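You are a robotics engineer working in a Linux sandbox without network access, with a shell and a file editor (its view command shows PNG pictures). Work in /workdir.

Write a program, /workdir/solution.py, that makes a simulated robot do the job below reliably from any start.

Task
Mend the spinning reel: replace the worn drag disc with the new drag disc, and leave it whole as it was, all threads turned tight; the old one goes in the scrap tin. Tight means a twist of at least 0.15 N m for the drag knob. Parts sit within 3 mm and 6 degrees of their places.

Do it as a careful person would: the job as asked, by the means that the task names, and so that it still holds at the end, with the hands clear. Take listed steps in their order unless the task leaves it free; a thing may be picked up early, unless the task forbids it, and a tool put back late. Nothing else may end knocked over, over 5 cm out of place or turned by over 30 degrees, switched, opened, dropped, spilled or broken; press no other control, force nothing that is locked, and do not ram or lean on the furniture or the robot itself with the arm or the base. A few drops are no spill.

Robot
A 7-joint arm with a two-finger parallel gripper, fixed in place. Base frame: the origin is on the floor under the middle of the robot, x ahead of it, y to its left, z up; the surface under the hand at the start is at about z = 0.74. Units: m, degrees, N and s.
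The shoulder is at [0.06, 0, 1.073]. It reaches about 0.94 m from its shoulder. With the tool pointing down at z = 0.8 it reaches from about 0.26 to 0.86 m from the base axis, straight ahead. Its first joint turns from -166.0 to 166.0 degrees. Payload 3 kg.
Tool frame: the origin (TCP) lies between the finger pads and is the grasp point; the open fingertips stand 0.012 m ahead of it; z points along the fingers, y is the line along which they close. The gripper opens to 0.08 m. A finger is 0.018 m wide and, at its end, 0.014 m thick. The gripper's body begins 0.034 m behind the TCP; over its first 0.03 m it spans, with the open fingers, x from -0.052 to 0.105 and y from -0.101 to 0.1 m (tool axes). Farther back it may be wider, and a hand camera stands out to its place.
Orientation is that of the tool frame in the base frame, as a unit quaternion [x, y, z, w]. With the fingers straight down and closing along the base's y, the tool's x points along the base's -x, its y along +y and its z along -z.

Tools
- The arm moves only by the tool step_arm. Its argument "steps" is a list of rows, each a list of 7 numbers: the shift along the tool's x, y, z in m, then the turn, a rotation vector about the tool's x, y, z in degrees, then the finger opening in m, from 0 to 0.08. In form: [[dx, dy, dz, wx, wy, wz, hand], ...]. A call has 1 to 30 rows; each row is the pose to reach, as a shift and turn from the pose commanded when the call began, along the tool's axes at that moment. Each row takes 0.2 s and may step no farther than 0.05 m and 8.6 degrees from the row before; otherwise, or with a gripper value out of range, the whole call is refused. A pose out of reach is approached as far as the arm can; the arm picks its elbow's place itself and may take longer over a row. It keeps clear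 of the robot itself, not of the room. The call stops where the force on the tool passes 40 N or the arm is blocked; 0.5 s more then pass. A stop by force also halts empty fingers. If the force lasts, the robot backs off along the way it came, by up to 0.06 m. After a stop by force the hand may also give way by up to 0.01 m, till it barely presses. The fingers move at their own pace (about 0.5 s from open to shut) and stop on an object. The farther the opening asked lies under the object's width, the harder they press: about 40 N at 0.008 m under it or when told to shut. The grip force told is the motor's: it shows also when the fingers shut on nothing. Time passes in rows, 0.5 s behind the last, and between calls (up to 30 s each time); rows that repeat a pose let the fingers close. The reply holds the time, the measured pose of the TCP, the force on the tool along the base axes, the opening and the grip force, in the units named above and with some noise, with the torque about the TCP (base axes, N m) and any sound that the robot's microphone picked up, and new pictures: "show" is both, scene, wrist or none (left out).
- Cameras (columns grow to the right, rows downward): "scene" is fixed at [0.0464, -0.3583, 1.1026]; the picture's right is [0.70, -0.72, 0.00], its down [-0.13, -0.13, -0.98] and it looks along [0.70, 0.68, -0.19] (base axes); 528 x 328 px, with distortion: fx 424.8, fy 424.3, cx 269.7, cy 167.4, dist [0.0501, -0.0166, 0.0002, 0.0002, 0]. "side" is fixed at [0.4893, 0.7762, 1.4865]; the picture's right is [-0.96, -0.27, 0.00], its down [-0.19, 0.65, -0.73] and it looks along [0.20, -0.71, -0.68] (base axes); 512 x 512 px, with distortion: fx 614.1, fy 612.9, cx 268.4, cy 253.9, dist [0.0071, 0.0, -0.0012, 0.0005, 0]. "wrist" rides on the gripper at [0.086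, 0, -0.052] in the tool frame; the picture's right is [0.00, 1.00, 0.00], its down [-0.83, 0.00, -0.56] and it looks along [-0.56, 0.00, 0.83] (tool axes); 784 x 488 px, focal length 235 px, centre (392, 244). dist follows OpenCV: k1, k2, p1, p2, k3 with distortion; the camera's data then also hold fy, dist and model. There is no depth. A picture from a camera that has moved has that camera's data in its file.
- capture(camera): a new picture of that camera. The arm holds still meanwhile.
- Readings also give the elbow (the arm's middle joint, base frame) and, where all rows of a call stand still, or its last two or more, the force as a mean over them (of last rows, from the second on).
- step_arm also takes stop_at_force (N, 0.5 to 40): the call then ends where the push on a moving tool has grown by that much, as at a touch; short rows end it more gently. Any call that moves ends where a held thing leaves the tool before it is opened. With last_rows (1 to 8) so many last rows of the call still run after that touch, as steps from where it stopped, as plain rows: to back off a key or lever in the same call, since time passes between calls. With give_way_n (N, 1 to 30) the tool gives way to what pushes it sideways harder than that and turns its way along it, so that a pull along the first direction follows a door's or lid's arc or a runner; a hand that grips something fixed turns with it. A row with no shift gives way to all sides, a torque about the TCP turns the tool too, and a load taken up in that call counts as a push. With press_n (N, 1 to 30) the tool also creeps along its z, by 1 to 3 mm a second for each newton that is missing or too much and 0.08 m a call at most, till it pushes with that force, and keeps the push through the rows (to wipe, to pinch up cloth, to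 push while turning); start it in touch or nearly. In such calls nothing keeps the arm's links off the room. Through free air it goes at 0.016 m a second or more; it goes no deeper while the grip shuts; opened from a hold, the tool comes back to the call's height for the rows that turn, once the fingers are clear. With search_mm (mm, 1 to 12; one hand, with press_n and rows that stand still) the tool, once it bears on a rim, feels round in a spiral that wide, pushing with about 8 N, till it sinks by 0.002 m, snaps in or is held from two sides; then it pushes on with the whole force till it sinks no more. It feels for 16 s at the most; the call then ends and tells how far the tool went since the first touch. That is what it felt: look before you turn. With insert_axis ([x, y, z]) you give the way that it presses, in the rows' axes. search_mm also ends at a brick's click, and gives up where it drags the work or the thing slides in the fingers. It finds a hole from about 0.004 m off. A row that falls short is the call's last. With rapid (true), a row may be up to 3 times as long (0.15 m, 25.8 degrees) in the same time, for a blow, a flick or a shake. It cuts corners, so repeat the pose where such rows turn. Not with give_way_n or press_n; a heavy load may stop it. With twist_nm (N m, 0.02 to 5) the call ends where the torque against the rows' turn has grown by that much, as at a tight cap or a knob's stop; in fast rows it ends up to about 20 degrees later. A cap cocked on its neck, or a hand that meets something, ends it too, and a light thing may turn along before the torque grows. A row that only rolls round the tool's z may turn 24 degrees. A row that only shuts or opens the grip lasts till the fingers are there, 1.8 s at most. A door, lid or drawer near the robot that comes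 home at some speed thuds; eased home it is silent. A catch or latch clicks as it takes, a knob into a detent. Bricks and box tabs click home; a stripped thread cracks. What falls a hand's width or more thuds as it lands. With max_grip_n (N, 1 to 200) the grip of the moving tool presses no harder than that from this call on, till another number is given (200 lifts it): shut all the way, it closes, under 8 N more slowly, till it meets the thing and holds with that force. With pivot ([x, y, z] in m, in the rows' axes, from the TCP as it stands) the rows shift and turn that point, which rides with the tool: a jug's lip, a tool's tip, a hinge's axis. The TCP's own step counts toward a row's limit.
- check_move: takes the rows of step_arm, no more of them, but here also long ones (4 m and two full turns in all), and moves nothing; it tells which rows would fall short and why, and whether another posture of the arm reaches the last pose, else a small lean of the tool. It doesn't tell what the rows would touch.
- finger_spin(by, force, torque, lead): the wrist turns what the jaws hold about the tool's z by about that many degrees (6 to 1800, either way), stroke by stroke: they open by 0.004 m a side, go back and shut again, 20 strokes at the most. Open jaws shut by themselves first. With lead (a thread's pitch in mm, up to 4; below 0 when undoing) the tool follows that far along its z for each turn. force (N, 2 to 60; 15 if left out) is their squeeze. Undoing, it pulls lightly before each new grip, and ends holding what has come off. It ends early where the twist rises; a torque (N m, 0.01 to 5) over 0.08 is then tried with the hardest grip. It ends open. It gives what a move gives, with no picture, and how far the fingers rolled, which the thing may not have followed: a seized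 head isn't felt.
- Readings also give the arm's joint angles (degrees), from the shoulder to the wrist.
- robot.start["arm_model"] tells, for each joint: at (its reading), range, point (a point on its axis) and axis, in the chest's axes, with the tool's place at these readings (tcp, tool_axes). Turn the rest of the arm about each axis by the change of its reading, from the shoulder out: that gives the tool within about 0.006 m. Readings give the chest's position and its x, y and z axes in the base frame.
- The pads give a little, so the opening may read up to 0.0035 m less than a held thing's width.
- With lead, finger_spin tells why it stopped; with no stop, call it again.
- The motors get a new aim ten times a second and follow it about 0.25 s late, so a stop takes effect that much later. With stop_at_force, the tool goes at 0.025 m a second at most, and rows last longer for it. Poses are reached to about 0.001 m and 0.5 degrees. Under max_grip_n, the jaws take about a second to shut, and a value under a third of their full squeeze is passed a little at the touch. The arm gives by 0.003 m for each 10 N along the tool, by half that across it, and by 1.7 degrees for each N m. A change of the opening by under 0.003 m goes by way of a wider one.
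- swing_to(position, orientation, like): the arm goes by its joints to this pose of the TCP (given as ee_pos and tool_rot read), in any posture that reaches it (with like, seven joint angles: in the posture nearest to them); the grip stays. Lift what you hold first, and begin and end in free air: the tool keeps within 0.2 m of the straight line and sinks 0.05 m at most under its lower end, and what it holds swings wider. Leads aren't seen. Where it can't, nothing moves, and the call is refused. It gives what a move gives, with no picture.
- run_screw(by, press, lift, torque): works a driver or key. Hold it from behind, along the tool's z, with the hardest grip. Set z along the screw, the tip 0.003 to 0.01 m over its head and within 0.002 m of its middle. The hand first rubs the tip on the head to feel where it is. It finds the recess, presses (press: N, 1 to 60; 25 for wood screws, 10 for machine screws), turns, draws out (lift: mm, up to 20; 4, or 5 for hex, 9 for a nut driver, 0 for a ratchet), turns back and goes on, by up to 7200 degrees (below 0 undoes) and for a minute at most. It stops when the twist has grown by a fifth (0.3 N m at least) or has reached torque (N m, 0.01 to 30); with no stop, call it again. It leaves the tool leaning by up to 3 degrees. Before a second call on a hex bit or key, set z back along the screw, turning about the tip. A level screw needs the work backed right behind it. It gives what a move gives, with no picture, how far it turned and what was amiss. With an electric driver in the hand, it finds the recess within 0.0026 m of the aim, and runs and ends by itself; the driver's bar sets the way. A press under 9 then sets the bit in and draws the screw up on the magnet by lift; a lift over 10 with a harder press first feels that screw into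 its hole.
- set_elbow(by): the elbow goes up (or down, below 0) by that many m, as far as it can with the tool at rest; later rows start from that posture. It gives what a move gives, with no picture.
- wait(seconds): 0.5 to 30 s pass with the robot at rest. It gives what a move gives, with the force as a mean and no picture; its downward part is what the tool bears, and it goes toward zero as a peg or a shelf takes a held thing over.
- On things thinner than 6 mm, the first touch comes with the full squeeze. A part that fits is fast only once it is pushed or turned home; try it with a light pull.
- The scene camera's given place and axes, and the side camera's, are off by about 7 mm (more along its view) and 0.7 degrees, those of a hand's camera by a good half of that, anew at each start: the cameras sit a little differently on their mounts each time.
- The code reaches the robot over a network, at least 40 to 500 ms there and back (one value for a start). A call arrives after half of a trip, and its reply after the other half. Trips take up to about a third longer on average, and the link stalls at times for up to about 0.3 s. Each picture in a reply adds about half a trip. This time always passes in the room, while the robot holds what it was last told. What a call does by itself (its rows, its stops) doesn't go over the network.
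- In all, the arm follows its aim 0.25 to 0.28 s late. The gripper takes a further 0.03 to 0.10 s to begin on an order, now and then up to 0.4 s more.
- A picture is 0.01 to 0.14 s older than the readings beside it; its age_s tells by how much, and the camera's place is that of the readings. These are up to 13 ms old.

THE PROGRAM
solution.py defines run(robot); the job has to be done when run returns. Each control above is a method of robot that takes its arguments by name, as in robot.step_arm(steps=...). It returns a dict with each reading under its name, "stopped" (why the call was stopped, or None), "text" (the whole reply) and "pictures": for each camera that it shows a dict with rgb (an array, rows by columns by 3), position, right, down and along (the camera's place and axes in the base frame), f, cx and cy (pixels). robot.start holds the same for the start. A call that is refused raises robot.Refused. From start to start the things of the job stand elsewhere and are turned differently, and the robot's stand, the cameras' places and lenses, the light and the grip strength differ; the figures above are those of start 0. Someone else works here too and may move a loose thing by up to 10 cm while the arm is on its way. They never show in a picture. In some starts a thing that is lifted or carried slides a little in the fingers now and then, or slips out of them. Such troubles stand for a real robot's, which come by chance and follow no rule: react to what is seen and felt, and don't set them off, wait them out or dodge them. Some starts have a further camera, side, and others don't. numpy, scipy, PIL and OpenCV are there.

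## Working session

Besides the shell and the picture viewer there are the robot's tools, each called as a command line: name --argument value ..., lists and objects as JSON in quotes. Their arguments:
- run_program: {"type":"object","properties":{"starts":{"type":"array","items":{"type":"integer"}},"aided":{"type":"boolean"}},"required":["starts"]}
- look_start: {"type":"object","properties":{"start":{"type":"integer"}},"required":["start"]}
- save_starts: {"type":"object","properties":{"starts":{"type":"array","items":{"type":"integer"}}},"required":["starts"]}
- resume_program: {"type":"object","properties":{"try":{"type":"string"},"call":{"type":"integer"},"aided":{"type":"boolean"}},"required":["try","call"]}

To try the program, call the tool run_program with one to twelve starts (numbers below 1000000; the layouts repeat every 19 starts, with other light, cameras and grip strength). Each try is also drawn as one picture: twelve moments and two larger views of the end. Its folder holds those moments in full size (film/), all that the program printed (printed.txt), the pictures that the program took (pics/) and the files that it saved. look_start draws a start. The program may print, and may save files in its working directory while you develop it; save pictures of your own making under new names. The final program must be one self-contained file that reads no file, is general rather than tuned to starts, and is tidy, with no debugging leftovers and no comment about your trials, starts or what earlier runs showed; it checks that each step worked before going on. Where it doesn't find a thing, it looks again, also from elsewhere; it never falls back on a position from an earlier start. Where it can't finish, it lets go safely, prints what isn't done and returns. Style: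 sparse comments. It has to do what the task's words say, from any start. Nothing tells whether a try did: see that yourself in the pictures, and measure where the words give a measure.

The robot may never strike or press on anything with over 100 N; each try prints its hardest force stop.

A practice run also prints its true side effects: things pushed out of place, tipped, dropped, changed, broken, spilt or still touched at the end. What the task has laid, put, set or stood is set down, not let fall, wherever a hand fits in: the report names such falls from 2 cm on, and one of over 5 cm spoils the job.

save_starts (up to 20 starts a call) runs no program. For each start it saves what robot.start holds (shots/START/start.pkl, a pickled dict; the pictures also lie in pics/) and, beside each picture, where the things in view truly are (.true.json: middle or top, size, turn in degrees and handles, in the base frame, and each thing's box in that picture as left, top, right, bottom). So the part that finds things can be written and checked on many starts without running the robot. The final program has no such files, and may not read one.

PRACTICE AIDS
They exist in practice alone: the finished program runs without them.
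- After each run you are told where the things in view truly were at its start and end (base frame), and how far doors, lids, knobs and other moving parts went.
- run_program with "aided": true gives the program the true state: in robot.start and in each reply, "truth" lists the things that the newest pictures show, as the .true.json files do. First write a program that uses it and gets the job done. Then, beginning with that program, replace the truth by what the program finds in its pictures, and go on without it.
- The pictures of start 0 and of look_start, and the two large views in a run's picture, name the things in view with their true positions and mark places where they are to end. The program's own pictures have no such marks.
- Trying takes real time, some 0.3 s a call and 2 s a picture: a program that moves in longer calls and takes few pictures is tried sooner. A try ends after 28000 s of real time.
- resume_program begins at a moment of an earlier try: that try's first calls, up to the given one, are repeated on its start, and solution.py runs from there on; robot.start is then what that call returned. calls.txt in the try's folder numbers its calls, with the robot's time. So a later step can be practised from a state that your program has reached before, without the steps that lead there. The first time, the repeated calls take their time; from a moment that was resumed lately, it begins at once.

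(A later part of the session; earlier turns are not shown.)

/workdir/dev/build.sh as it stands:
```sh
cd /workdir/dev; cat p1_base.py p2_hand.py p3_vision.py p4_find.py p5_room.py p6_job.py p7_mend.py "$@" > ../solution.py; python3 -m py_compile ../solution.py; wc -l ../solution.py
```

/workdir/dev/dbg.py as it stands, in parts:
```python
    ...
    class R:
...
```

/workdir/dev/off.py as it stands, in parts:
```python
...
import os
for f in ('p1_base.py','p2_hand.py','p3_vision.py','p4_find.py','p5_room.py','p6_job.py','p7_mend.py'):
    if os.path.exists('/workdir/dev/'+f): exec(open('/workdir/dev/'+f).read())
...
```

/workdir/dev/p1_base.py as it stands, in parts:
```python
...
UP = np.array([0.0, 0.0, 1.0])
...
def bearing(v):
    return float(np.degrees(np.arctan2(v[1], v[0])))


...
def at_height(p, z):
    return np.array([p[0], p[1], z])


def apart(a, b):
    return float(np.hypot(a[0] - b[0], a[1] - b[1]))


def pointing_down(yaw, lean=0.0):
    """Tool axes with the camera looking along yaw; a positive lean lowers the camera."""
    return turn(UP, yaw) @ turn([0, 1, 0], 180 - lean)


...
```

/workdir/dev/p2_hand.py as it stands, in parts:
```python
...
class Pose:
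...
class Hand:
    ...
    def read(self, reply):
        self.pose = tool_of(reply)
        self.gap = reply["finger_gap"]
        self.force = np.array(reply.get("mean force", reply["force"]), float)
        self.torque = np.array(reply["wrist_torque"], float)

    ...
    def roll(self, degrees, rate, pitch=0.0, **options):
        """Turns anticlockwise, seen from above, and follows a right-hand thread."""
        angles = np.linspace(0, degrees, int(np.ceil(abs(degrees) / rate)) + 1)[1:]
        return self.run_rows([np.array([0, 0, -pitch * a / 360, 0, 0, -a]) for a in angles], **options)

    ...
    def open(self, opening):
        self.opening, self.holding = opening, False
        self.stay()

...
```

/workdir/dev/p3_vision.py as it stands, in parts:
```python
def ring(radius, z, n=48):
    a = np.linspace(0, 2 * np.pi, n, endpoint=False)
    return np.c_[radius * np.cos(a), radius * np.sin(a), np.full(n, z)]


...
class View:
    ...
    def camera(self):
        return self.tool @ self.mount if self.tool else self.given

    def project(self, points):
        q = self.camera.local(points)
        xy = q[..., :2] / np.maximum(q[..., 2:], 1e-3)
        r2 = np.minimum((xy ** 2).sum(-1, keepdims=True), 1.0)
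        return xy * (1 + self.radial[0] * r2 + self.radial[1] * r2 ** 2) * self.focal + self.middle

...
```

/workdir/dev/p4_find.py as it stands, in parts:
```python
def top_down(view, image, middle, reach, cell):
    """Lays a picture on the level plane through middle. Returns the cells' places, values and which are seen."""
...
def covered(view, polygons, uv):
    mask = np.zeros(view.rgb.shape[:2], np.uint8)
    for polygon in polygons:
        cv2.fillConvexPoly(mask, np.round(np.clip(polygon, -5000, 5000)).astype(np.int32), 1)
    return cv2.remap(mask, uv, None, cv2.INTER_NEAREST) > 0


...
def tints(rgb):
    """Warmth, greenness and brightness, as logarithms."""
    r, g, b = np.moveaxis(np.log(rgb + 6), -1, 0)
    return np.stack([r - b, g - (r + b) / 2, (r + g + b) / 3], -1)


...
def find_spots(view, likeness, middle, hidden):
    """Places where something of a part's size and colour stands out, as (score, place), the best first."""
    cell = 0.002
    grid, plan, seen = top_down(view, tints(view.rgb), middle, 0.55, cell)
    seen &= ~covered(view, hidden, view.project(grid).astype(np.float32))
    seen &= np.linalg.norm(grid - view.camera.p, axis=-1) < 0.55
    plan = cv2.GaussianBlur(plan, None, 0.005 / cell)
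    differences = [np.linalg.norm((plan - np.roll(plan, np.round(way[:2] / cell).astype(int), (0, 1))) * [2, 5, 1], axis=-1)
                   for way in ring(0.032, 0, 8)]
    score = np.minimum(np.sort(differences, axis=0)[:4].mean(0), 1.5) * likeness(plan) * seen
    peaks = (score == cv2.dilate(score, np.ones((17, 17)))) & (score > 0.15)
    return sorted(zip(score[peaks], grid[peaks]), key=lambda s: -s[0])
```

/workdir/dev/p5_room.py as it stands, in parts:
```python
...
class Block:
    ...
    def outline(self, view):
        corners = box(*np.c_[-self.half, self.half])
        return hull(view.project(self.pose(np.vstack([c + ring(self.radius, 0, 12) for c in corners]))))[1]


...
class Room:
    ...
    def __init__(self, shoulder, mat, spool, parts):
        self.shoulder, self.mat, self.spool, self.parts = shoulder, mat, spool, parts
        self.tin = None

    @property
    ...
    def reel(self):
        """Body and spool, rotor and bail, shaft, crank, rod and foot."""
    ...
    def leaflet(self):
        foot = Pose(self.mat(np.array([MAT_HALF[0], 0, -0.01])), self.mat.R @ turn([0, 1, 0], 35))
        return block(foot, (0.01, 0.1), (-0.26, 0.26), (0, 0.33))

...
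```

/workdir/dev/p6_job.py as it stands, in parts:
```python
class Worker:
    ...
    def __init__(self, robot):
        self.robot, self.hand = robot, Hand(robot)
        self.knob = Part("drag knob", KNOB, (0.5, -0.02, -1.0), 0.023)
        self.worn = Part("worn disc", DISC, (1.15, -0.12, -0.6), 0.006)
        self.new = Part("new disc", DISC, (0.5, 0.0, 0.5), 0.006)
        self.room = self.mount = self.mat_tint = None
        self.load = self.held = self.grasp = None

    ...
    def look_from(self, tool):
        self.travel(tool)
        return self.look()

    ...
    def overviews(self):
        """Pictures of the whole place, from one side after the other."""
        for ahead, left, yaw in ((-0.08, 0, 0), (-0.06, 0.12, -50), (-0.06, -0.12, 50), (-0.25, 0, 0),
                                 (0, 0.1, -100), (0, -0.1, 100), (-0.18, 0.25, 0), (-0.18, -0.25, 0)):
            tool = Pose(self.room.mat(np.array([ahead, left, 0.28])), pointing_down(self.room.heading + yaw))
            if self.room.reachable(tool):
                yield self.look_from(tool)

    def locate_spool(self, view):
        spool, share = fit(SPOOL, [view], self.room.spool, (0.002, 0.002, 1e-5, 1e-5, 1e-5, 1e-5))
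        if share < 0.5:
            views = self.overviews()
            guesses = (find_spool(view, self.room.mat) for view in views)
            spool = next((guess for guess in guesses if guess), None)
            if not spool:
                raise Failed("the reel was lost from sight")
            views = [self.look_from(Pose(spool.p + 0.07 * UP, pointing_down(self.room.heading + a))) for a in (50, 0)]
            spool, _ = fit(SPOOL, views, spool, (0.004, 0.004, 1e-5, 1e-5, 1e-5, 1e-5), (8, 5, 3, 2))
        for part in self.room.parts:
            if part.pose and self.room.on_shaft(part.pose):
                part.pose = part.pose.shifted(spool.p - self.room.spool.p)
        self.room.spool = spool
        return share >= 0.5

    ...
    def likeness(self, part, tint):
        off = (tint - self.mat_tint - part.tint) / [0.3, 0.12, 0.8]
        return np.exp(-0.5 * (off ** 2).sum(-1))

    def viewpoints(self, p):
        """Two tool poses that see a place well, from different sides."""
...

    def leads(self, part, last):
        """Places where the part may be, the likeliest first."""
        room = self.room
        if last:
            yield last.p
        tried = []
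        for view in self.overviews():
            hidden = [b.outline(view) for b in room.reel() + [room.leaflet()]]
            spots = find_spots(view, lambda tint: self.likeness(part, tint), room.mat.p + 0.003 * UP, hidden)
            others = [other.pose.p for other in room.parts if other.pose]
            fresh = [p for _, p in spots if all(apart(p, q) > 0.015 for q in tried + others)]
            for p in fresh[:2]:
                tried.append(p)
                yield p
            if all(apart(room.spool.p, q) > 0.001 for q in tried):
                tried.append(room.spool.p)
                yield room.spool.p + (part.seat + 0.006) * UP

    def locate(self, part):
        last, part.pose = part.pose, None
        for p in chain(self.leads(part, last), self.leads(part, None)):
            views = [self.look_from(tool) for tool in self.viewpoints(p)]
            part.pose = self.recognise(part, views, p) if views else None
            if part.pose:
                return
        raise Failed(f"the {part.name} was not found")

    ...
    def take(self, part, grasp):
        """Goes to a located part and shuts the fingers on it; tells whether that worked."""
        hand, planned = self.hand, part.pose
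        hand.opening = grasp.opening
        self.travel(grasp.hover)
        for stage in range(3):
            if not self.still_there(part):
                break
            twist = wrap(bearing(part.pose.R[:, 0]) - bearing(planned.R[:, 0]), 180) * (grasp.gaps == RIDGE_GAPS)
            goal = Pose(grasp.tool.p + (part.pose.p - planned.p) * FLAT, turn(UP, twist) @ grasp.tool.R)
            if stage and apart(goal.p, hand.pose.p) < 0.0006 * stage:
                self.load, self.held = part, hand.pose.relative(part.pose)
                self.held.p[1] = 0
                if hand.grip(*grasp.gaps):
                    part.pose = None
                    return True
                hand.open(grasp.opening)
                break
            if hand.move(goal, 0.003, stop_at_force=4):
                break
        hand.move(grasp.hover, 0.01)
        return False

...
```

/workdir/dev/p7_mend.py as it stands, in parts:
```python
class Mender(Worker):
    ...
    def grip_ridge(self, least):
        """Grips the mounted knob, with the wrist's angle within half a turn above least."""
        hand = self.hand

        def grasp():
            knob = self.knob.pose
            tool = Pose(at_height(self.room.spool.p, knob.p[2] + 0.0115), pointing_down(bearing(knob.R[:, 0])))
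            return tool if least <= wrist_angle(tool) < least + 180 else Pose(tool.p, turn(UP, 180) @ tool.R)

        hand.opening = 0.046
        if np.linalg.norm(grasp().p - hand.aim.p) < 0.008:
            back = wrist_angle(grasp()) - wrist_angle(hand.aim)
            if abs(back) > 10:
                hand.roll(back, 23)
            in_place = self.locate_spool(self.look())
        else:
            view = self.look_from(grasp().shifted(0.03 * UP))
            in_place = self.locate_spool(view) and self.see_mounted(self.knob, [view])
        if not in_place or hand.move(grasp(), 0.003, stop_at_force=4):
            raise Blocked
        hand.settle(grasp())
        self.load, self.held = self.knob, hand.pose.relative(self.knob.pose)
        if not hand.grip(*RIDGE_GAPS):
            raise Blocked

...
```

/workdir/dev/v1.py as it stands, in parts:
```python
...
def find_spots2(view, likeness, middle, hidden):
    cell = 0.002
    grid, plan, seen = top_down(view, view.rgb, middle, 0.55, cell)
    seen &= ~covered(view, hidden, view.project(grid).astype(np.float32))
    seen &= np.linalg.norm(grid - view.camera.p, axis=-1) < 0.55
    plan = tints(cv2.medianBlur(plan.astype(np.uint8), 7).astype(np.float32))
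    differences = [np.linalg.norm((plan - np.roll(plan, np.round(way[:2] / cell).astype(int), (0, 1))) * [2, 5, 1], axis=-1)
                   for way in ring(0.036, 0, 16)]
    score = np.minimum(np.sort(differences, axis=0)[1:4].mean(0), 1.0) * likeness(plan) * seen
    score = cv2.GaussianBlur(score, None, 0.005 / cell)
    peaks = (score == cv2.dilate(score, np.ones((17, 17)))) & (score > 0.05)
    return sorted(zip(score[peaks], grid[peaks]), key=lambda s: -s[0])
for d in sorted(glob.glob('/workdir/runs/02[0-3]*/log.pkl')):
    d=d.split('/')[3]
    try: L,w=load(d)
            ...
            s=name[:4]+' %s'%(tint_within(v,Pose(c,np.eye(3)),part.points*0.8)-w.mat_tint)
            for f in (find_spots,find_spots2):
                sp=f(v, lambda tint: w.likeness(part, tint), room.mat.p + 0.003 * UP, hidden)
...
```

```bash
cd /workdir/runs; for d in 023_start{1,3,4,12,15,17} 021_start{0,2,4,7,9,16}; do echo $d $(grep -h stroke $d/steps.txt | sed -n '1p;13p;$p' | sed 's/.*spool \(\[[^]]*\]\).*/\1/'); done; grep -h stroke 023_start17/steps.txt | cut -c1-170;  grep -h stroke 023_start4/steps.txt | cut -c1-170
```

```text
023_start1 [704.6 200. ] [707.3 202.9] [707. 204.5]
023_start3 [705. 149.8] [704.2 149.9] [703.8 151.4]
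023_start4 [392.6 604.6] [392.5 604.8] [391.8 605. ]
023_start12 [704.8 200.2] [705.9 202.8] [707.7 202.8]
023_start15 [704.7 200.4] [707. 203.1] [706.2 206.2]
023_start17 [754.8 50.3] [756.1 51.8] [757.3 55.5]
021_start0
021_start2
021_start4
021_start7
021_start9
021_start16
   78   stroke w-134 180/180 spool [754.8  50.3] [0.755, 0.05] from [0.2 0.3] [-0.6  0.4] to [ 0.1 -0.1] [ 0.8 -2.4 -0.3] 
   95   stroke w-134 180/180 spool [754.9  50.2] [0.755, 0.05] from [-0.   0.5] [-0.5  0.1] to [ 0.1 -0.1] [ 1.5 -2.3  0.2] 
  109   stroke w-134 180/180 spool [754.8  50.4] [0.755, 0.051] from [0.  0.4] [-0.8  0.2] to [ 0.  -0.2] [3.9 1.  0.5] 
  126   stroke w-134 180/180 spool [754.8  50.2] [0.755, 0.05] from [-0.2  0.5] [-0.6 -0.2] to [ 0. -0.] [-3.3 -1.  -0.2] 
  140   stroke w-134 180/180 spool [754.8  50.4] [0.755, 0.05] from [-0.5  0. ] [2.7 0.8] to [-0.4 -0.1] [ 0.4 -1.1  0.2] 
  156   stroke w-134 180/180 spool [754.6  50.6] [0.755, 0.051] from [-0.2 -0.2] [-0.6 -0.3] to [-0.   0.1] [-3.9 -2.3  5.1] 
  175   stroke w-134 180/180 spool [755.   50.6] [0.755, 0.051] from [-0.3  0.6] [-3.1 -0.3] to [ 0.1 -0.2] [-6.2 -3.7  2.7] 
  203   stroke w-133 181/180 spool [755.5  50.9] [0.756, 0.051] from [-0.7  0.4] [-3.1 -0.4] to [-0.9  0.5] [-2.  -3.8 -1. ] 
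  217   stroke w-133 180/180 spool [755.3  51.6] [0.755, 0.052] from [-0.4  0.5] [-1.7  1.1] to [-0.1 -0.5] [ 0.  -0.1  0.5] 
  232   stroke w-133 180/180 spool [755.6  51.7] [0.756, 0.052] from [-0.4  0.3] [-1.6 -0.3] to [-0.5 -0.2] [ 0.1 -0.4  0.2] 
  258   stroke w-132 180/180 spool [755.6  51.8] [0.756, 0.052] from [-0.5  0.2] [-3.4 -0.4] to [-0.3  0. ] [-4.8  0.6  1.5] 
  272   stroke w-132 180/180 spool [755.9  51.7] [0.756, 0.052] from [-0.4 -0.3] [-0.5 -0.1] to [-0.5  0.2] [0.  0.6 1.6] 
  595   stroke w62 179/-179 spool [756.1  51.8] [0.756, 0.052] from [ 0.1 -1.9] [-3.  -0.6] to [-0.1  0. ] [-6.8  1.2  4.2] 
  616   stroke w63 153/-153 spool [756.9  51.3] [0.757, 0.051] from [-0.3 -0.4] [-1.5 -0.5] to [-0.1 -0.4] [-0.9  2.3 -0.5] 
  627   stroke w90 180/-180 spool [757.4  51.7] [0.757, 0.051] from [-0.5 -0.7] [-0.3 -0.4] to [-0.7 -0.4] [-0.3 -2.8  1.4] 
  638   stroke w89 180/-180 spool [757.3  51.7] [0.757, 0.051] from [-1. -0.] [-2.4 -0.8] to [-0.5 -0.3] [-0.1  0.   1.7] 
  655   stroke w90 180/-180 spool [757.2  51.9] [0.757, 0.052] from [-1.2  0.2] [-2.3 -0.8] to [ 0.2 -1.1] [ 2.8 -1.4 -0.8] 
  672   stroke w89 181/-180 spool [757.1  52. ] [0.757, 0.052] from [-0.7 -0.1] [-3.9 -0.8] to [-0.7  0.1] [-5.6  0.4  1.3] 
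  685   stroke w89 180/-180 spool [757.   52.5] [0.757, 0.052] from [-0.8 -0. ] [-2.2  0.1] to [-0.1 -0.8] [0.  0.7 0.1] 
  697   stroke w89 180/-180 spool [756.8  53. ] [0.757, 0.053] from [-0.7 -0.6] [-1.3 -0.6] to [-0.1 -1.1] [ 0.7 -1.9  0.2] 
  716   stroke w88 180/-180 spool [757.   52.7] [0.757, 0.053] from [-0.6 -0.3] [-2.2 -0.9] to [-0.4 -0.5] [-0.6 -0.2 -0.2] 
  730   stroke w89 180/-180 spool [757.1  53.2] [0.757, 0.053] from [-0.8 -0.1] [-3.  -0.2] to [-0.4 -0.3] [-0.2  0.2  0.8] 
  745   stroke w88 171/-170 spool [757.   53.4] [0.757, 0.053] from [-0.4 -0.3] [-2.7 -0.9] to [-0.  -0.2] [-5.8 -1.  -0.5] 
  764   stroke w98 70/-70 spool [757.3  53.7] [0.757, 0.054] from [-0.7 -0.2] [-2.5 -0.9] to [-0.7 -0.3] [-3.4 -0.1  0.5] 
  783   stroke w28 70/-70 spool [757.2  54.2] [0.757, 0.054] from [-0.4 -0.1] [-1.8  0.2] to [-0.2  0.1] [ 0.6 -0.4 -2.5] 
  797   stroke w-42 70/-70 spool [757.3  54.8] [0.757, 0.055] from [-0.2 -0.3] [ 0.1 -1.7] to [-0.4 -0.5] [-3.3 -4.2  2.6] 
  820   stroke w69 28/-70 spool [757.2  55.3] [0.757, 0.055] from [-0.7 -0.4] [-1.  -0.5] to [-0.5 -0.2] [-0.9  0.5  0.1] STOP
  827   stroke w41 1/-70 spool [757.3  55.5] [0.757, 0.055] from [-0.5  0.6] [0.6 1.3] to [-0.4  0.4] [0.2 1.4 0.6] STOP
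   73   stroke w34 57/57 spool [392.6 604.6] [0.392, 0.605] from [-0.2  0.3] [-1.   0.2] to [-0.2  0. ] [-1.8 -0.5  0.2] 
   87   stroke w-89 180/180 spool [392.5 604.6] [0.393, 0.605] from [-0.3 -0.2] [-0.1  1. ] to [-0.3 -0.2] [ 0.8 -0.9  0.2] 
  110   stroke w-89 180/180 spool [392.6 604.6] [0.392, 0.605] from [ 0.2 -0.1] [-0.3  0.2] to [-0.6 -0.3] [-2.2 -0.8  1.3] 
  124   stroke w-89 180/180 spool [392.7 604.4] [0.393, 0.604] from [ 0.3 -0. ] [-0.1  0. ] to [-0.3  0.1] [-1.3 -0.9  0.2] 
  138   stroke w-89 180/180 spool [392.6 604.3] [0.393, 0.604] from [-0.1 -0.2] [0.1 0.2] to [ 0.1 -0.1] [ 0.2 -0.6 -0.8] 
  151   stroke w-89 180/180 spool [392.6 604.2] [0.392, 0.604] from [-0.2 -0.3] [-0.1  0.4] to [-0.3 -0.3] [-0.5  0.3 -0.4] 
  165   stroke w-89 180/180 spool [392.5 604.2] [0.392, 0.604] from [ 0.4 -0.2] [0.5 0.5] to [-0.7 -0.4] [-3.4 -1.2  0.2] 
  177   stroke w-89 180/180 spool [392.4 604. ] [0.392, 0.604] from [ 0.1 -0.1] [-0.1 -0.1] to [-0.3 -0.2] [ 0.3  0.1 -0.2] 
  190   stroke w-89 180/180 spool [392.4 604. ] [0.392, 0.604] from [-0.1 -0.1] [0.3 0.1] to [-0.2 -0.1] [-0.5  0.5 -0.7] 
  203   stroke w-89 180/180 spool [392.3 604.1] [0.392, 0.604] from [ 0.1 -0.2] [ 0.  -0.4] to [-0.1  0. ] [-0.4 -0.1 -1.7] 
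  217   stroke w-89 180/180 spool [392.3 604.2] [0.392, 0.604] from [ 0.3 -0.1] [-0.1 -1.2] to [-0.6  0. ] [ 0.  -3.6 -0.4] 
  236   stroke w-89 180/180 spool [392.2 604.7] [0.392, 0.605] from [ 0.8 -0.1] [ 1.7 -0.1] to [-0.8 -0.7] [-2.1 -1.   0.3] 
  250   stroke w-89 180/180 spool [392.5 604.8] [0.392, 0.605] from [ 0.7 -0. ] [ 0.2 -0.4] to [-0.6  0.1] [-2.5 -0.9  3.6] 
  541   stroke w54 179/-179 spool [392.3 605. ] [0.392, 0.605] from [ 0.7 -0.8] [ 1.2 -1.3] to [-0.1  0.1] [-2.4 -2.8  2.7] 
  559   stroke w55 145/-145 spool [392.6 605.3] [0.393, 0.605] from [-0.6 -0.2] [-0.8 -1.3] to [ 0.8 -0.3] [2.4 0.2 1.8] 
  569   stroke w90 180/-180 spool [392.4 605.2] [0.392, 0.605] from [ 0.  -0.2] [ 0.1 -0.9] to [ 0.4 -0.2] [ 0.8  0.7 -1. ] 
  579   stroke w90 180/-180 spool [392.6 605.2] [0.393, 0.605] from [ 0.5 -0.4] [0.7 0.1] to [-0.5 -0.4] [0.  1.1 1.3] 
  592   stroke w90 180/-180 spool [392.3 605. ] [0.393, 0.605] from [-1.2 -0.2] [-1.6 -1.2] to [1.6 0.2] [4.6 2.  0. ] 
  602   stroke w90 180/-180 spool [392.3 604.9] [0.392, 0.605] from [-0.3 -0.1] [-0.1 -0.7] to [0.6 0.1] [2.3 1.4 0.2] 
  611   stroke w89 180/-180 spool [392.1 604.7] [0.392, 0.605] from [ 0.  -0.1] [1.2 1.5] to [0.4 0. ] [-0.3 -1.6  0.1] 
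  622   stroke w90 180/-180 spool [392.1 604.7] [0.392, 0.605] from [ 0.1 -0.3] [-0.2  1. ] to [ 0.3 -0.2] [-0.4  0.9 -0.1] 
  632   stroke w89 180/-180 spool [392.1 604.7] [0.392, 0.605] from [ 0.2 -0.2] [ 1.3 -0.7] to [ 0.2 -0.2] [-1.1  0.1  0.7] 
  642   stroke w90 180/-180 spool [392.  604.7] [0.392, 0.605] from [ 0.1 -0.3] [0. 0.] to [ 0.6 -0.2] [2.2 0.6 0.8] 
  652   stroke w90 180/-180 spool [391.8 604.7] [0.392, 0.605] from [-0.5 -0.4] [-0.2 -0.6] to [ 0.9 -0. ] [3.5 1.9 0.3] 
  660   stroke w89 53/-53 spool [392.  604.8] [0.392, 0.605] from [-0.5 -0.3] [-0.6 -2.3] to [-0.3  0.1] [ 0.5 -0.7  0. ] 
  672   stroke w36 70/-70 spool [391.8 605. ] [0.392, 0.605] from [-0.1 -0.1] [-0.1 -0.1] to [0.3 0.3] [0.  0.7 0.7] 
  686   stroke w-34 70/-70 spool [391.9 605.5] [0.392, 0.605] from [0.5 0.2] [ 0.7 -0.3] to [ 0.7 -0.5] [ 1.7 -1.8  0.5] 
  700   stroke w76 42/-70 spool [391.5 604.9] [0.392, 0.605] from [-0.9 -0.4] [-1.6 -1.5] to [-0.3  0.4] [-1.2  1.9 -0.5] STOP
  706   stroke w34 1/-70 spool [391.8 605. ] [0.392, 0.605] from [-0.2 -0.3] [-1.5 -1.9] to [-0.2 -0.3] [-0.9 -0.4  1.1] STOP
```

```bash
cd /workdir/dev; python3 - <<'E'
def sub(fn,a,b):
    s=open(fn).read(); assert s.count(a)==1,(fn,a,s.count(a)); open(fn,'w').write(s.replace(a,b))
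s=open('p4_find.py').read()
a=s.index('    grid, plan, seen = top_down(view, tints(view.rgb)'); 
s=s[:a]+'''    grid, plan, seen = top_down(view, view.rgb, middle, 0.55, cell)
    seen &= ~covered(view, hidden, view.project(grid).astype(np.float32))
    seen &= np.linalg.norm(grid - view.camera.p, axis=-1) < 0.55
    plan = tints(cv2.medianBlur(plan.astype(np.uint8), 7).astype(np.float32))
    around = (np.roll(plan, way, (0, 1)) for way in np.round(ring(0.036 / cell, 0, 16)[:, :2]).astype(int))
    differences = np.sort([np.linalg.norm((plan - other) * np.float32([2, 5, 1]), axis=-1) for other in around], 0)
    score = cv2.GaussianBlur(np.minimum(differences[1:4].mean(0), 1) * likeness(plan) * seen, None, 0.005 / cell)
    peaks = (score == cv2.dilate(score, np.ones((17, 17)))) & (score > 0.1)
    return sorted(zip(score[peaks], grid[peaks]), key=lambda s: -s[0])


'''
open('p4_find.py','w').write(s)
for f in ('p6_job.py','off.py'):
    sub(f,'(0.5, -0.02, -1.0)','(0.5, -0.03, -0.95)'); sub(f,'(1.15, -0.12, -0.6)','(1.2, -0.11, -0.5)'); sub(f,'(0.5, 0.0, 0.5)','(0.35, 0.0, 0.85)')
sub('p5_room.py','''        self.tin = None
''','''        self.home, self.tin = spool.p, None
''')
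sub('p6_job.py','''(8, 5, 3, 2))
''','''(8, 5, 3, 2))
            if apart(spool.p, self.room.home) > 0.008:
                self.room.home = spool.p
''')
sub('p7_mend.py','''        """Grips the mounted knob, with the wrist's angle within half a turn above least."""
        hand = self.hand

        def grasp():
            knob = self.knob.pose
            tool = Pose(at_height(self.room.spool.p, knob.p[2] + 0.0115), pointing_down(bearing(knob.R[:, 0])))
''','''        """Grips the mounted knob, with the wrist's angle within half a turn above least.

        The grip leans towards the reel's own place, so that the strokes do not walk the reel away.
        """
        hand, room = self.hand, self.room

        def grasp():
            knob, lean = self.knob.pose, np.clip((room.home - room.spool.p) / 2, -0.001, 0.001)
            tool = Pose(at_height(room.spool.p + lean, knob.p[2] + 0.0115), pointing_down(bearing(knob.R[:, 0])))
''')
sub('p6_job.py','''            if stage and apart(goal.p, hand.pose.p) < 0.0006 * stage:''','''            if apart(goal.p, hand.pose.p) < tolerance:''')
sub('p6_job.py','''        for stage in range(3):
            if not self.still_there''','''        for tolerance in (0, 0.0007, 0.002):
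            if not self.still_there''')
E
sed -i 's/(find_spots,find_spots2)/(find_spots,)/' v1.py; python3 v1.py | cut -c1-200 | tail -22; bash build.sh dbg.py
```

```text
021_start4 37 new  [0.33 0.   0.31] r0 0.76/0.22 e6 | worn [ 1.17 -0.11 -0.39] r0 0.96/0.21 e7 | drag [ 0.43 -0.04 -0.87] r0 0.95/0.37 e3
021_start7 5 new  [ 0.4  -0.01  1.01] r0 0.95/0.22 e2
021_start9 5 new  [ 0.25 -0.    1.09] r0 0.90/0.22 e6
021_start9 35 new  [0.23 0.02 1.1 ] r0 0.84/0.25 e6 | worn [ 1.24 -0.11 -0.42] r0 0.95/0.18 e7 | drag [ 0.44 -0.04 -0.72] r0 0.92/0.35 e3
021_start9 42 new  [0.3  0.01 1.06] r0 0.94/0.23 e2 | worn [ 1.32 -0.13 -0.58] r0 0.91/0.21 e12 | drag [ 0.52 -0.04 -1.46] r0 0.77/0.37 e2
021_start9 48 new  [0.32 0.01 1.05] r0 0.95/0.21 e5 | worn [ 1.25 -0.12 -0.52] r0 0.96/0.19 e7 | drag [ 0.45 -0.04 -0.84] r0 0.94/0.32 e1
023_start1 5 new  [ 0.31 -0.    1.17] r0 0.90/0.22 e4
023_start10 5 new  [0.39 0.   1.05] r0 0.95/0.21 e6
023_start12 5 new  [0.32 0.02 0.85] r0 0.97/0.24 e7
023_start15 5 new  [0.32 0.   0.99] r0 0.97/0.25 e7
023_start17 5 new  [0.29 0.01 1.09] r0 0.93/0.23 e2
023_start17 47 worn [ 1.26 -0.12 -0.67] r0 0.93/0.17 e7 | drag [ 0.39 -0.04 -1.24] r0 0.87/0.46 e1
023_start3 5 new  [ 0.35 -0.01  1.1 ] r0 0.94/0.24 e6
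023_start3 26 new  [ 0.35 -0.01  1.12] r0 0.93/0.25 e6 | drag [ 0.44 -0.03 -0.73] r0 0.92/0.43 e1
023_start3 36 new  [ 0.33 -0.01  1.2 ] r0 0.90/0.29 e5 | drag [ 0.44 -0.03 -0.64] r0 0.90/0.42 e3
023_start3 63 new  [ 0.35 -0.01  1.06] r0 0.96/0.22 e6 | worn [ 1.26 -0.11 -0.5 ] r0 0.94/0.19 e6 | drag [ 0.44 -0.03 -0.81] r0 0.94/0.40 e1
023_start4 5 new  [0.3  0.   1.01] r0 0.95/0.19 e3
023_start4 46 worn [ 1.16 -0.11 -0.33] r0 0.94/0.22 e6 | drag [ 0.44 -0.03 -0.52] r0 0.89/0.36 e6
023_start8 5 new  [ 0.19 -0.04  0.85] r0 0.68/0.21 e4
023_start8 12 new  [ 0.19 -0.04  0.85] r0 0.63/0.27 e1
023_start8 17 new  [ 0.19 -0.03  0.85] r0 0.70/0.26 e8
023_start8 22 new  [ 0.19 -0.04  0.85] r0 0.63/0.27 e6
1489 ../solution.py
```

```bash
cd /workdir/dev; python3 - <<'E'
s=open('p6_job.py').read()
a=s.index('    def leads(self'); b=s.index('            views = [self.look_from(tool) for tool in self.viewpoints(p)]')
s=s[:a]+'''    def leads(self, part, least):
        """Places where the part may be: spots that score over least, and the top of the spool."""
        room = self.room
        tried = [other.pose.p for other in room.parts if other.pose]
        for index, view in enumerate(self.overviews()):
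            hidden = [b.outline(view) for b in room.reel() + [room.leaflet()]]
            spots = find_spots(view, lambda tint: self.likeness(part, tint), room.mat.p + 0.003 * UP, hidden)
            fresh = [p for score, p in spots if score > least and all(apart(p, q) > 0.015 for q in tried)][:2]
            tried += fresh
            yield from fresh
            if index == 0:
                yield room.spool.p + (part.seat + 0.006) * UP

    def locate(self, part):
        last, part.pose = [part.pose.p] if part.pose else [], None
        for p in chain(last, self.leads(part, 0.5), self.leads(part, 0.2)):
'''+s[b:]
open('p6_job.py','w').write(s)
E
bash build.sh dbg.py
```

```text
1484 ../solution.py
```

run_program --starts '[5,8,11,13,14,17,18,25]' --aided true

```text
start 5: the program ran to its end; ended at 645 s after 379 calls; force stops 0; side effects: none; picture: runs/024_start5/film.png
truly, at the start (base frame, m): reel spool middle [0.705, 0.1, 0.869], turned -90.0 degrees; new drag disc middle [0.651, 0.259, 0.756], turned -80.0 degrees; drag knob middle [0.705, 0.1, 0.913], turned -90.0 degrees; worn drag disc middle [0.705, 0.1, 0.896], turned -90.0 degrees; scrap tin top [0.68, -0.06, 0.754], turned -90.0 degrees; spinning reel middle [0.728, 0.109, 0.83], turned -90.0 degrees; scrap tin middle [0.68, -0.06, 0.759], turned -90.0 degrees; reel board middle [0.72, 0.1, 0.748], turned -90.0 degrees
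truly, at the end (base frame, m): reel spool middle [0.706, 0.101, 0.869], turned -90.0 degrees; new drag disc middle [0.706, 0.101, 0.896], turned -52.0 degrees; drag knob middle [0.705, 0.101, 0.913], turned -89.0 degrees; worn drag disc middle [0.679, -0.056, 0.76], turned -133.0 degrees; scrap tin top [0.681, -0.06, 0.754], turned -90.0 degrees; spinning reel middle [0.728, 0.109, 0.83], turned -90.0 degrees; reel board middle [0.72, 0.1, 0.748], turned -90.0 degrees; scrap tin middle [0.681, -0.06, 0.759], turned -90.0 degrees
The new disc is fitted, the drag knob is tight and the worn disc lies in the scrap tin.
real 644 s cpu 56

start 8: the program ran to its end; ended at 753 s after 382 calls; force stops 0; side effects: none; picture: runs/024_start8/film.png
truly, at the start (base frame, m): reel spool middle [0.534, 0.534, 0.869], turned -45.0 degrees; new drag disc middle [0.368, 0.606, 0.756], turned 140.0 degrees; drag knob middle [0.534, 0.534, 0.913], turned -45.0 degrees; worn drag disc middle [0.534, 0.534, 0.896], turned -45.0 degrees; scrap tin top [0.629, 0.403, 0.754], turned -45.0 degrees; scrap tin middle [0.629, 0.403, 0.759], turned -45.0 degrees
truly, at the end (base frame, m): reel spool middle [0.534, 0.535, 0.869], turned -45.0 degrees; new drag disc middle [0.535, 0.535, 0.896], turned 154.0 degrees; drag knob middle [0.534, 0.534, 0.913], turned 136.0 degrees; worn drag disc middle [0.63, 0.405, 0.76], turned -89.0 degrees; scrap tin top [0.63, 0.403, 0.754], turned -45.0 degrees; spinning reel middle [0.544, 0.557, 0.83], turned -45.0 degrees; reel board middle [0.545, 0.545, 0.748], turned -45.0 degrees; scrap tin middle [0.63, 0.403, 0.759], turned -45.0 degrees
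The new disc is fitted, the drag knob is tight and the worn disc lies in the scrap tin.
real 677 s cpu 52

start 11: the program ran to its end; ended at 681 s after 392 calls; force stops 0; side effects: none; picture: runs/024_start11/film.png
truly, at the start (base frame, m): reel spool middle [0.805, 0.05, 0.869], turned -90.0 degrees; new drag disc middle [0.719, 0.048, 0.756], turned 27.0 degrees; drag knob middle [0.805, 0.05, 0.913], turned -90.0 degrees; worn drag disc middle [0.805, 0.05, 0.896], turned -90.0 degrees; scrap tin top [0.78, -0.11, 0.754], turned -90.0 degrees
truly, at the end (base frame, m): reel spool middle [0.805, 0.05, 0.869], turned -90.0 degrees; new drag disc middle [0.805, 0.05, 0.896], turned 27.0 degrees; drag knob middle [0.805, 0.05, 0.913], turned 89.0 degrees; worn drag disc middle [0.78, -0.112, 0.76], turned -51.0 degrees; scrap tin top [0.781, -0.11, 0.754], turned -90.0 degrees; spinning reel middle [0.828, 0.059, 0.83], turned -90.0 degrees; reel board middle [0.821, 0.05, 0.748], turned -90.0 degrees; scrap tin middle [0.781, -0.11, 0.759], turned -90.0 degrees
The new disc is fitted, the drag knob is tight and the worn disc lies in the scrap tin.
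real 612 s cpu 57

start 13: the program ran to its end; ended at 737 s after 384 calls; force stops 0; side effects: none; picture: runs/024_start13/film.png
truly, at the start (base frame, m): reel spool middle [0.755, 0.05, 0.869], turned -90.0 degrees; new drag disc middle [0.594, 0.056, 0.746], turned -66.0 degrees; drag knob middle [0.755, 0.05, 0.913], turned -90.0 degrees; worn drag disc middle [0.755, 0.05, 0.896], turned -90.0 degrees; scrap tin top [0.73, -0.11, 0.754], turned -90.0 degrees
truly, at the end (base frame, m): reel spool middle [0.754, 0.05, 0.869], turned -89.0 degrees; new drag disc middle [0.754, 0.05, 0.896], turned -80.0 degrees; drag knob middle [0.754, 0.05, 0.913], turned 93.0 degrees; worn drag disc middle [0.73, -0.114, 0.76], turned -50.0 degrees; scrap tin top [0.731, -0.11, 0.754], turned -90.0 degrees; spinning reel middle [0.777, 0.059, 0.83], turned -89.0 degrees; reel board middle [0.771, 0.05, 0.748], turned -90.0 degrees; scrap tin middle [0.731, -0.11, 0.759], turned -90.0 degrees
Slipped new disc travel [-16.6   0.8  68.4]
The new disc is fitted, the drag knob is tight and the worn disc lies in the scrap tin.
real 671 s cpu 59

start 14: the program ran to its end; ended at 652 s after 393 calls; force stops 0; side effects: none; picture: runs/024_start14/film.png
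truly, at the start (base frame, m): reel spool middle [0.463, 0.534, 0.869], turned -45.0 degrees; new drag disc middle [0.354, 0.526, 0.756], turned 34.0 degrees; drag knob middle [0.463, 0.534, 0.913], turned -45.0 degrees; worn drag disc middle [0.463, 0.534, 0.896], turned -45.0 degrees; scrap tin top [0.559, 0.403, 0.754], turned -45.0 degrees
truly, at the end (base frame, m): reel spool middle [0.464, 0.535, 0.869], turned -45.0 degrees; new drag disc middle [0.463, 0.534, 0.896], turned 35.0 degrees; drag knob middle [0.463, 0.534, 0.913], turned 136.0 degrees; worn drag disc middle [0.558, 0.405, 0.76], turned -86.0 degrees; scrap tin top [0.559, 0.403, 0.754], turned -45.0 degrees; spinning reel middle [0.474, 0.556, 0.83], turned -45.0 degrees; reel board middle [0.474, 0.545, 0.748], turned -45.0 degrees; scrap tin middle [0.559, 0.403, 0.759], turned -45.0 degrees
The new disc is fitted, the drag knob is tight and the worn disc lies in the scrap tin.
real 605 s cpu 59

start 17: the program ran to its end; ended at 728 s after 399 calls; force stops 0; side effects: none; picture: runs/024_start17/film.png
truly, at the start (base frame, m): reel spool middle [0.755, 0.05, 0.869], turned -90.0 degrees; new drag disc middle [0.673, 0.133, 0.756], turned 120.0 degrees; drag knob middle [0.755, 0.05, 0.913], turned -90.0 degrees; worn drag disc middle [0.755, 0.05, 0.896], turned -90.0 degrees; scrap tin top [0.73, -0.11, 0.754], turned -90.0 degrees
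truly, at the end (base frame, m): reel spool middle [0.755, 0.05, 0.869], turned -89.0 degrees; new drag disc middle [0.754, 0.05, 0.896], turned 118.0 degrees; drag knob middle [0.755, 0.05, 0.913], turned 87.0 degrees; worn drag disc middle [0.73, -0.113, 0.76], turned -50.0 degrees; scrap tin top [0.731, -0.11, 0.754], turned -90.0 degrees; spinning reel middle [0.778, 0.059, 0.83], turned -90.0 degrees; reel board middle [0.771, 0.05, 0.748], turned -90.0 degrees; scrap tin middle [0.731, -0.11, 0.759], turned -90.0 degrees
The new disc is fitted, the drag knob is tight and the worn disc lies in the scrap tin.
real 672 s cpu 57

start 18: the program ran to its end; ended at 623 s after 353 calls; force stops 0; side effects: none; picture: runs/024_start18/film.png
truly, at the start (base frame, m): reel spool middle [0.705, 0.05, 0.869], turned -90.0 degrees; new drag disc middle [0.662, 0.22, 0.756], turned 71.0 degrees; drag knob middle [0.705, 0.05, 0.913], turned -90.0 degrees; worn drag disc middle [0.705, 0.05, 0.896], turned -90.0 degrees; scrap tin top [0.68, -0.11, 0.754], turned -90.0 degrees; scrap tin middle [0.68, -0.11, 0.759], turned -90.0 degrees; spinning reel middle [0.728, 0.059, 0.83], turned -90.0 degrees
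truly, at the end (base frame, m): reel spool middle [0.706, 0.051, 0.869], turned -90.0 degrees; new drag disc middle [0.706, 0.051, 0.896], turned 107.0 degrees; drag knob middle [0.705, 0.051, 0.913], turned 90.0 degrees; worn drag disc middle [0.679, -0.113, 0.76], turned -49.0 degrees; scrap tin top [0.68, -0.11, 0.754], turned -90.0 degrees; spinning reel middle [0.728, 0.059, 0.83], turned -90.0 degrees; reel board middle [0.72, 0.05, 0.748], turned -90.0 degrees; scrap tin middle [0.68, -0.11, 0.759], turned -90.0 degrees
The new disc is fitted, the drag knob is tight and the worn disc lies in the scrap tin.
real 585 s cpu 53

start 25: the program ran to its end; ended at 674 s after 370 calls; force stops 0; side effects: none; picture: runs/024_start25/film.png
truly, at the start (base frame, m): reel spool middle [0.705, 0.05, 0.869], turned -90.0 degrees; new drag disc middle [0.678, 0.224, 0.756], turned -144.0 degrees; drag knob middle [0.705, 0.05, 0.913], turned -90.0 degrees; worn drag disc middle [0.705, 0.05, 0.896], turned -90.0 degrees; scrap tin top [0.68, -0.11, 0.754], turned -90.0 degrees; scrap tin middle [0.68, -0.11, 0.759], turned -90.0 degrees
truly, at the end (base frame, m): reel spool middle [0.706, 0.052, 0.869], turned -91.0 degrees; new drag disc middle [0.706, 0.052, 0.896], turned -111.0 degrees; drag knob middle [0.706, 0.051, 0.913], turned -90.0 degrees; worn drag disc middle [0.68, -0.113, 0.76], turned -45.0 degrees; scrap tin top [0.68, -0.11, 0.754], turned -90.0 degrees; spinning reel middle [0.729, 0.06, 0.83], turned -91.0 degrees; reel board middle [0.72, 0.05, 0.748], turned -90.0 degrees; scrap tin middle [0.68, -0.11, 0.759], turned -90.0 degrees
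The new disc is fitted, the drag knob is tight and the worn disc lies in the scrap tin.
real 611 s cpu 53
```

```bash
cd /workdir/runs; grep -v stroke 024_start13/steps.txt | cut -c1-190
```

```text
   32 survey [754.8  49.9 890.3] h 0.1  #4
   32 see_mounted True drag [ 0.2  0.  23.1] tilt 0 | true tilt 0 [-0.  -0.1  0.4] yaw -90 [0.71] #4
   55 recognise new  [-161.2    6.1 -144. ] tilt 0 | true tilt 0 [-0.4 -0.3  0.3] [0.8, 0.8, 0.8, 0.79, 0.82] #7
   68 see_mounted True drag [ 0.3 -0.9 22. ] tilt 0 | true tilt 0 [-0.  -1.1 -0.6] yaw 1 [0.75] #8
  278 knob_is_fast False length 2161  #20
  292       stop: row 16: the force on the tool changed b z 0.7624 [0.8 0.5 1.4] 0.00
  296 lower_and_release True drag [-166.4  -98.5 -140.1] tilt 0 | true tilt 0 [-165.5  -99.3 -167.7]  #20
  296 take_knob_off == True  #20
  309 recognise worn [0.2 0.3 6. ] tilt 0 | true tilt 0 [-0.1 -0.3  0.3] [0.76, 0.62, 0.74, 0.74, 0.76] #22
  320 still_there True worn [0.3 0.3 6. ] tilt 0 | true tilt 0 [ 0.  -0.2  0.3] [0.58] #23
  326 still_there True worn [0.2 0.2 5.9] tilt 0 | true tilt 0 [-0.1 -0.3  0.2] [0.54] #24
  329 take True yaw 2 lean 0 gap 0.0269 held [-0.3  0.   8. ] [0.54] #24
  331       stop: row 6: the force on the tool changed by z 0.9108 [-1.4  0.9 -0.1] 0.01
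  340 tin_is_there True [ -26.4 -162.1 -140. ]  #25
  340 measure_held True [-1.  -0.   8.4] worn [ -22.6 -161.7  -95.1] tilt 0 | true tilt 0 [0.4 0.7 0.2] [0.63, 0.12, 0.15, 0.06] #25
  348       stop: row 15: the force on the tool changed b z 0.7684 [-0.1 -0.3 -0.2] -0.02
  352 lower_and_release True worn [ -26.1 -162.4 -130.3] tilt 0 | true tilt 0 [ -3.1   0.1 -35. ]  #25
  354 still_there True worn [ -26.7 -162.7 -130.4] tilt 0 | true tilt 0 [ 0.4 -0.2 -0.1] [0.69] #26
  356 tin_is_there True [ -23.9 -159.6 -140. ]  #27
  356 scrap_worn_disc == True  #27
  372 recognise new  [-162.4    6.7 -144. ] tilt 0 | true tilt 0 [-0.6 -0.1  0.3] [0.83, 0.82, 0.78, 0.81, 0.81] #29
  379 still_there True new  [-161.9    6.3 -144. ] tilt 0 | true tilt 0 [-0.2 -0.5  0.4] [0.78] #30
  385 still_there True new  [-162.2    6.4 -143.9] tilt 0 | true tilt 0 [-0.5 -0.4  0.4] [0.72] #31
  388 take True yaw 0 lean 0 gap 0.0264 held [-0.   0.   7.8] [0.72] #31
  395       stop: row 8: the held thing left the tool; th z 0.9587 [ 0.2 -0.6 -2.4] 0.02
  395 !! Slipped in travel [-16.6   0.8  68.4]
  416 recognise new  [-139.8   -1.4 -144. ] tilt 0 | true tilt 0 [-0.1 -0.1  0.3] [0.81, 0.82, 0.8, 0.82, 0.82] #34
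  424 still_there True new  [-139.4   -1.5 -143.9] tilt 0 | true tilt 0 [ 0.3 -0.2  0.4] [0.78] #35
  430 still_there True new  [-140.    -1.5 -143.8] tilt 0 | true tilt 0 [-0.3 -0.2  0.5] [0.78] #36
  433 take True yaw -4 lean 0 gap 0.0267 held [0.  0.  6.3] [0.78] #36
  444 locate_spool True [755.6  50.3 890.3] [0.755, 0.05, 0.869] [0.94] #37
  444 measure_held True [-0.  -0.   5.9] new  [-0.5 -1.4 38.8] tilt 1 | true tilt 0 [ 0.1 -0.1  1.1] [0.84, 0.46, 0.29, 0.21] #37
  450       stop: row 10: the force on the tool changed b z 0.9194 [-0.5  0.  -0.1] 0.01
  456       stop: row 5: it sank and bears again, or is h z 0.9023 [-0.7  0.   3.7] -0.03
  463 locate_spool True [755.6  49.9 890.3] [0.756, 0.05, 0.869] [0.97] #38
  474 see_mounted True new  [-1.  -0.5  7.2] tilt 0 | true tilt 0 [-0.4  0.4  1.5] yaw -89 [0.8] #40
  474 fit_new_disc == True [0.8] #40
  488 recognise drag [-165.3 -100.7 -139. ] tilt 0 | true tilt 0 [ 0.5 -0.   0.3] [0.98, 0.98, 0.98, 0.98, 0.87] #42
  496 still_there True drag [-165.4 -100.5 -139.1] tilt 0 | true tilt 0 [0.4 0.2 0.2] [1.0] #43
  502 still_there True drag [-165.6 -100.9 -139. ] tilt 0 | true tilt 0 [ 0.2 -0.2  0.3] [0.93] #44
  506 still_there True drag [-165.7 -101.  -139. ] tilt 0 | true tilt 0 [ 0.1 -0.4  0.3] [0.94] #45
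  509 take True yaw 92 lean 0 gap 0.0112 held [ 0.9  0.  10.6] [0.94] #45
  520 locate_spool True [755.8  50.4 890.3] [0.756, 0.05, 0.869] [0.93] #46
  520 measure_held True [ 0.4 -0.1 10.6] drag [ 0.  -0.5 44. ] tilt 1 | true tilt 0 [-0.2 -0.1  0.4] [0.92, 0.11, 0.13, 0.14] #46
  527       stop: row 12: the force on the tool changed b z 0.9287 [-1.3 -1.6 -1. ] 0.02
  544 knob_is_fast True length 2161  #46
  546 start_knob == True  #46
  701       stop: row 25: the torque grew by the amount a z 0.9248 [-0.7  0.5 -0.4] -0.06
  712       stop: row 2: the torque grew by the amount as z 0.9247 [-1.1  1.7  1.2] -0.22
  732 see_mounted True drag [ 0.1  0.4 23. ] tilt 0 | true tilt 0 [0.7 0.2 0.3] yaw 4 [0.87] #62
  732 tighten_knob == True [0.87] #62
```

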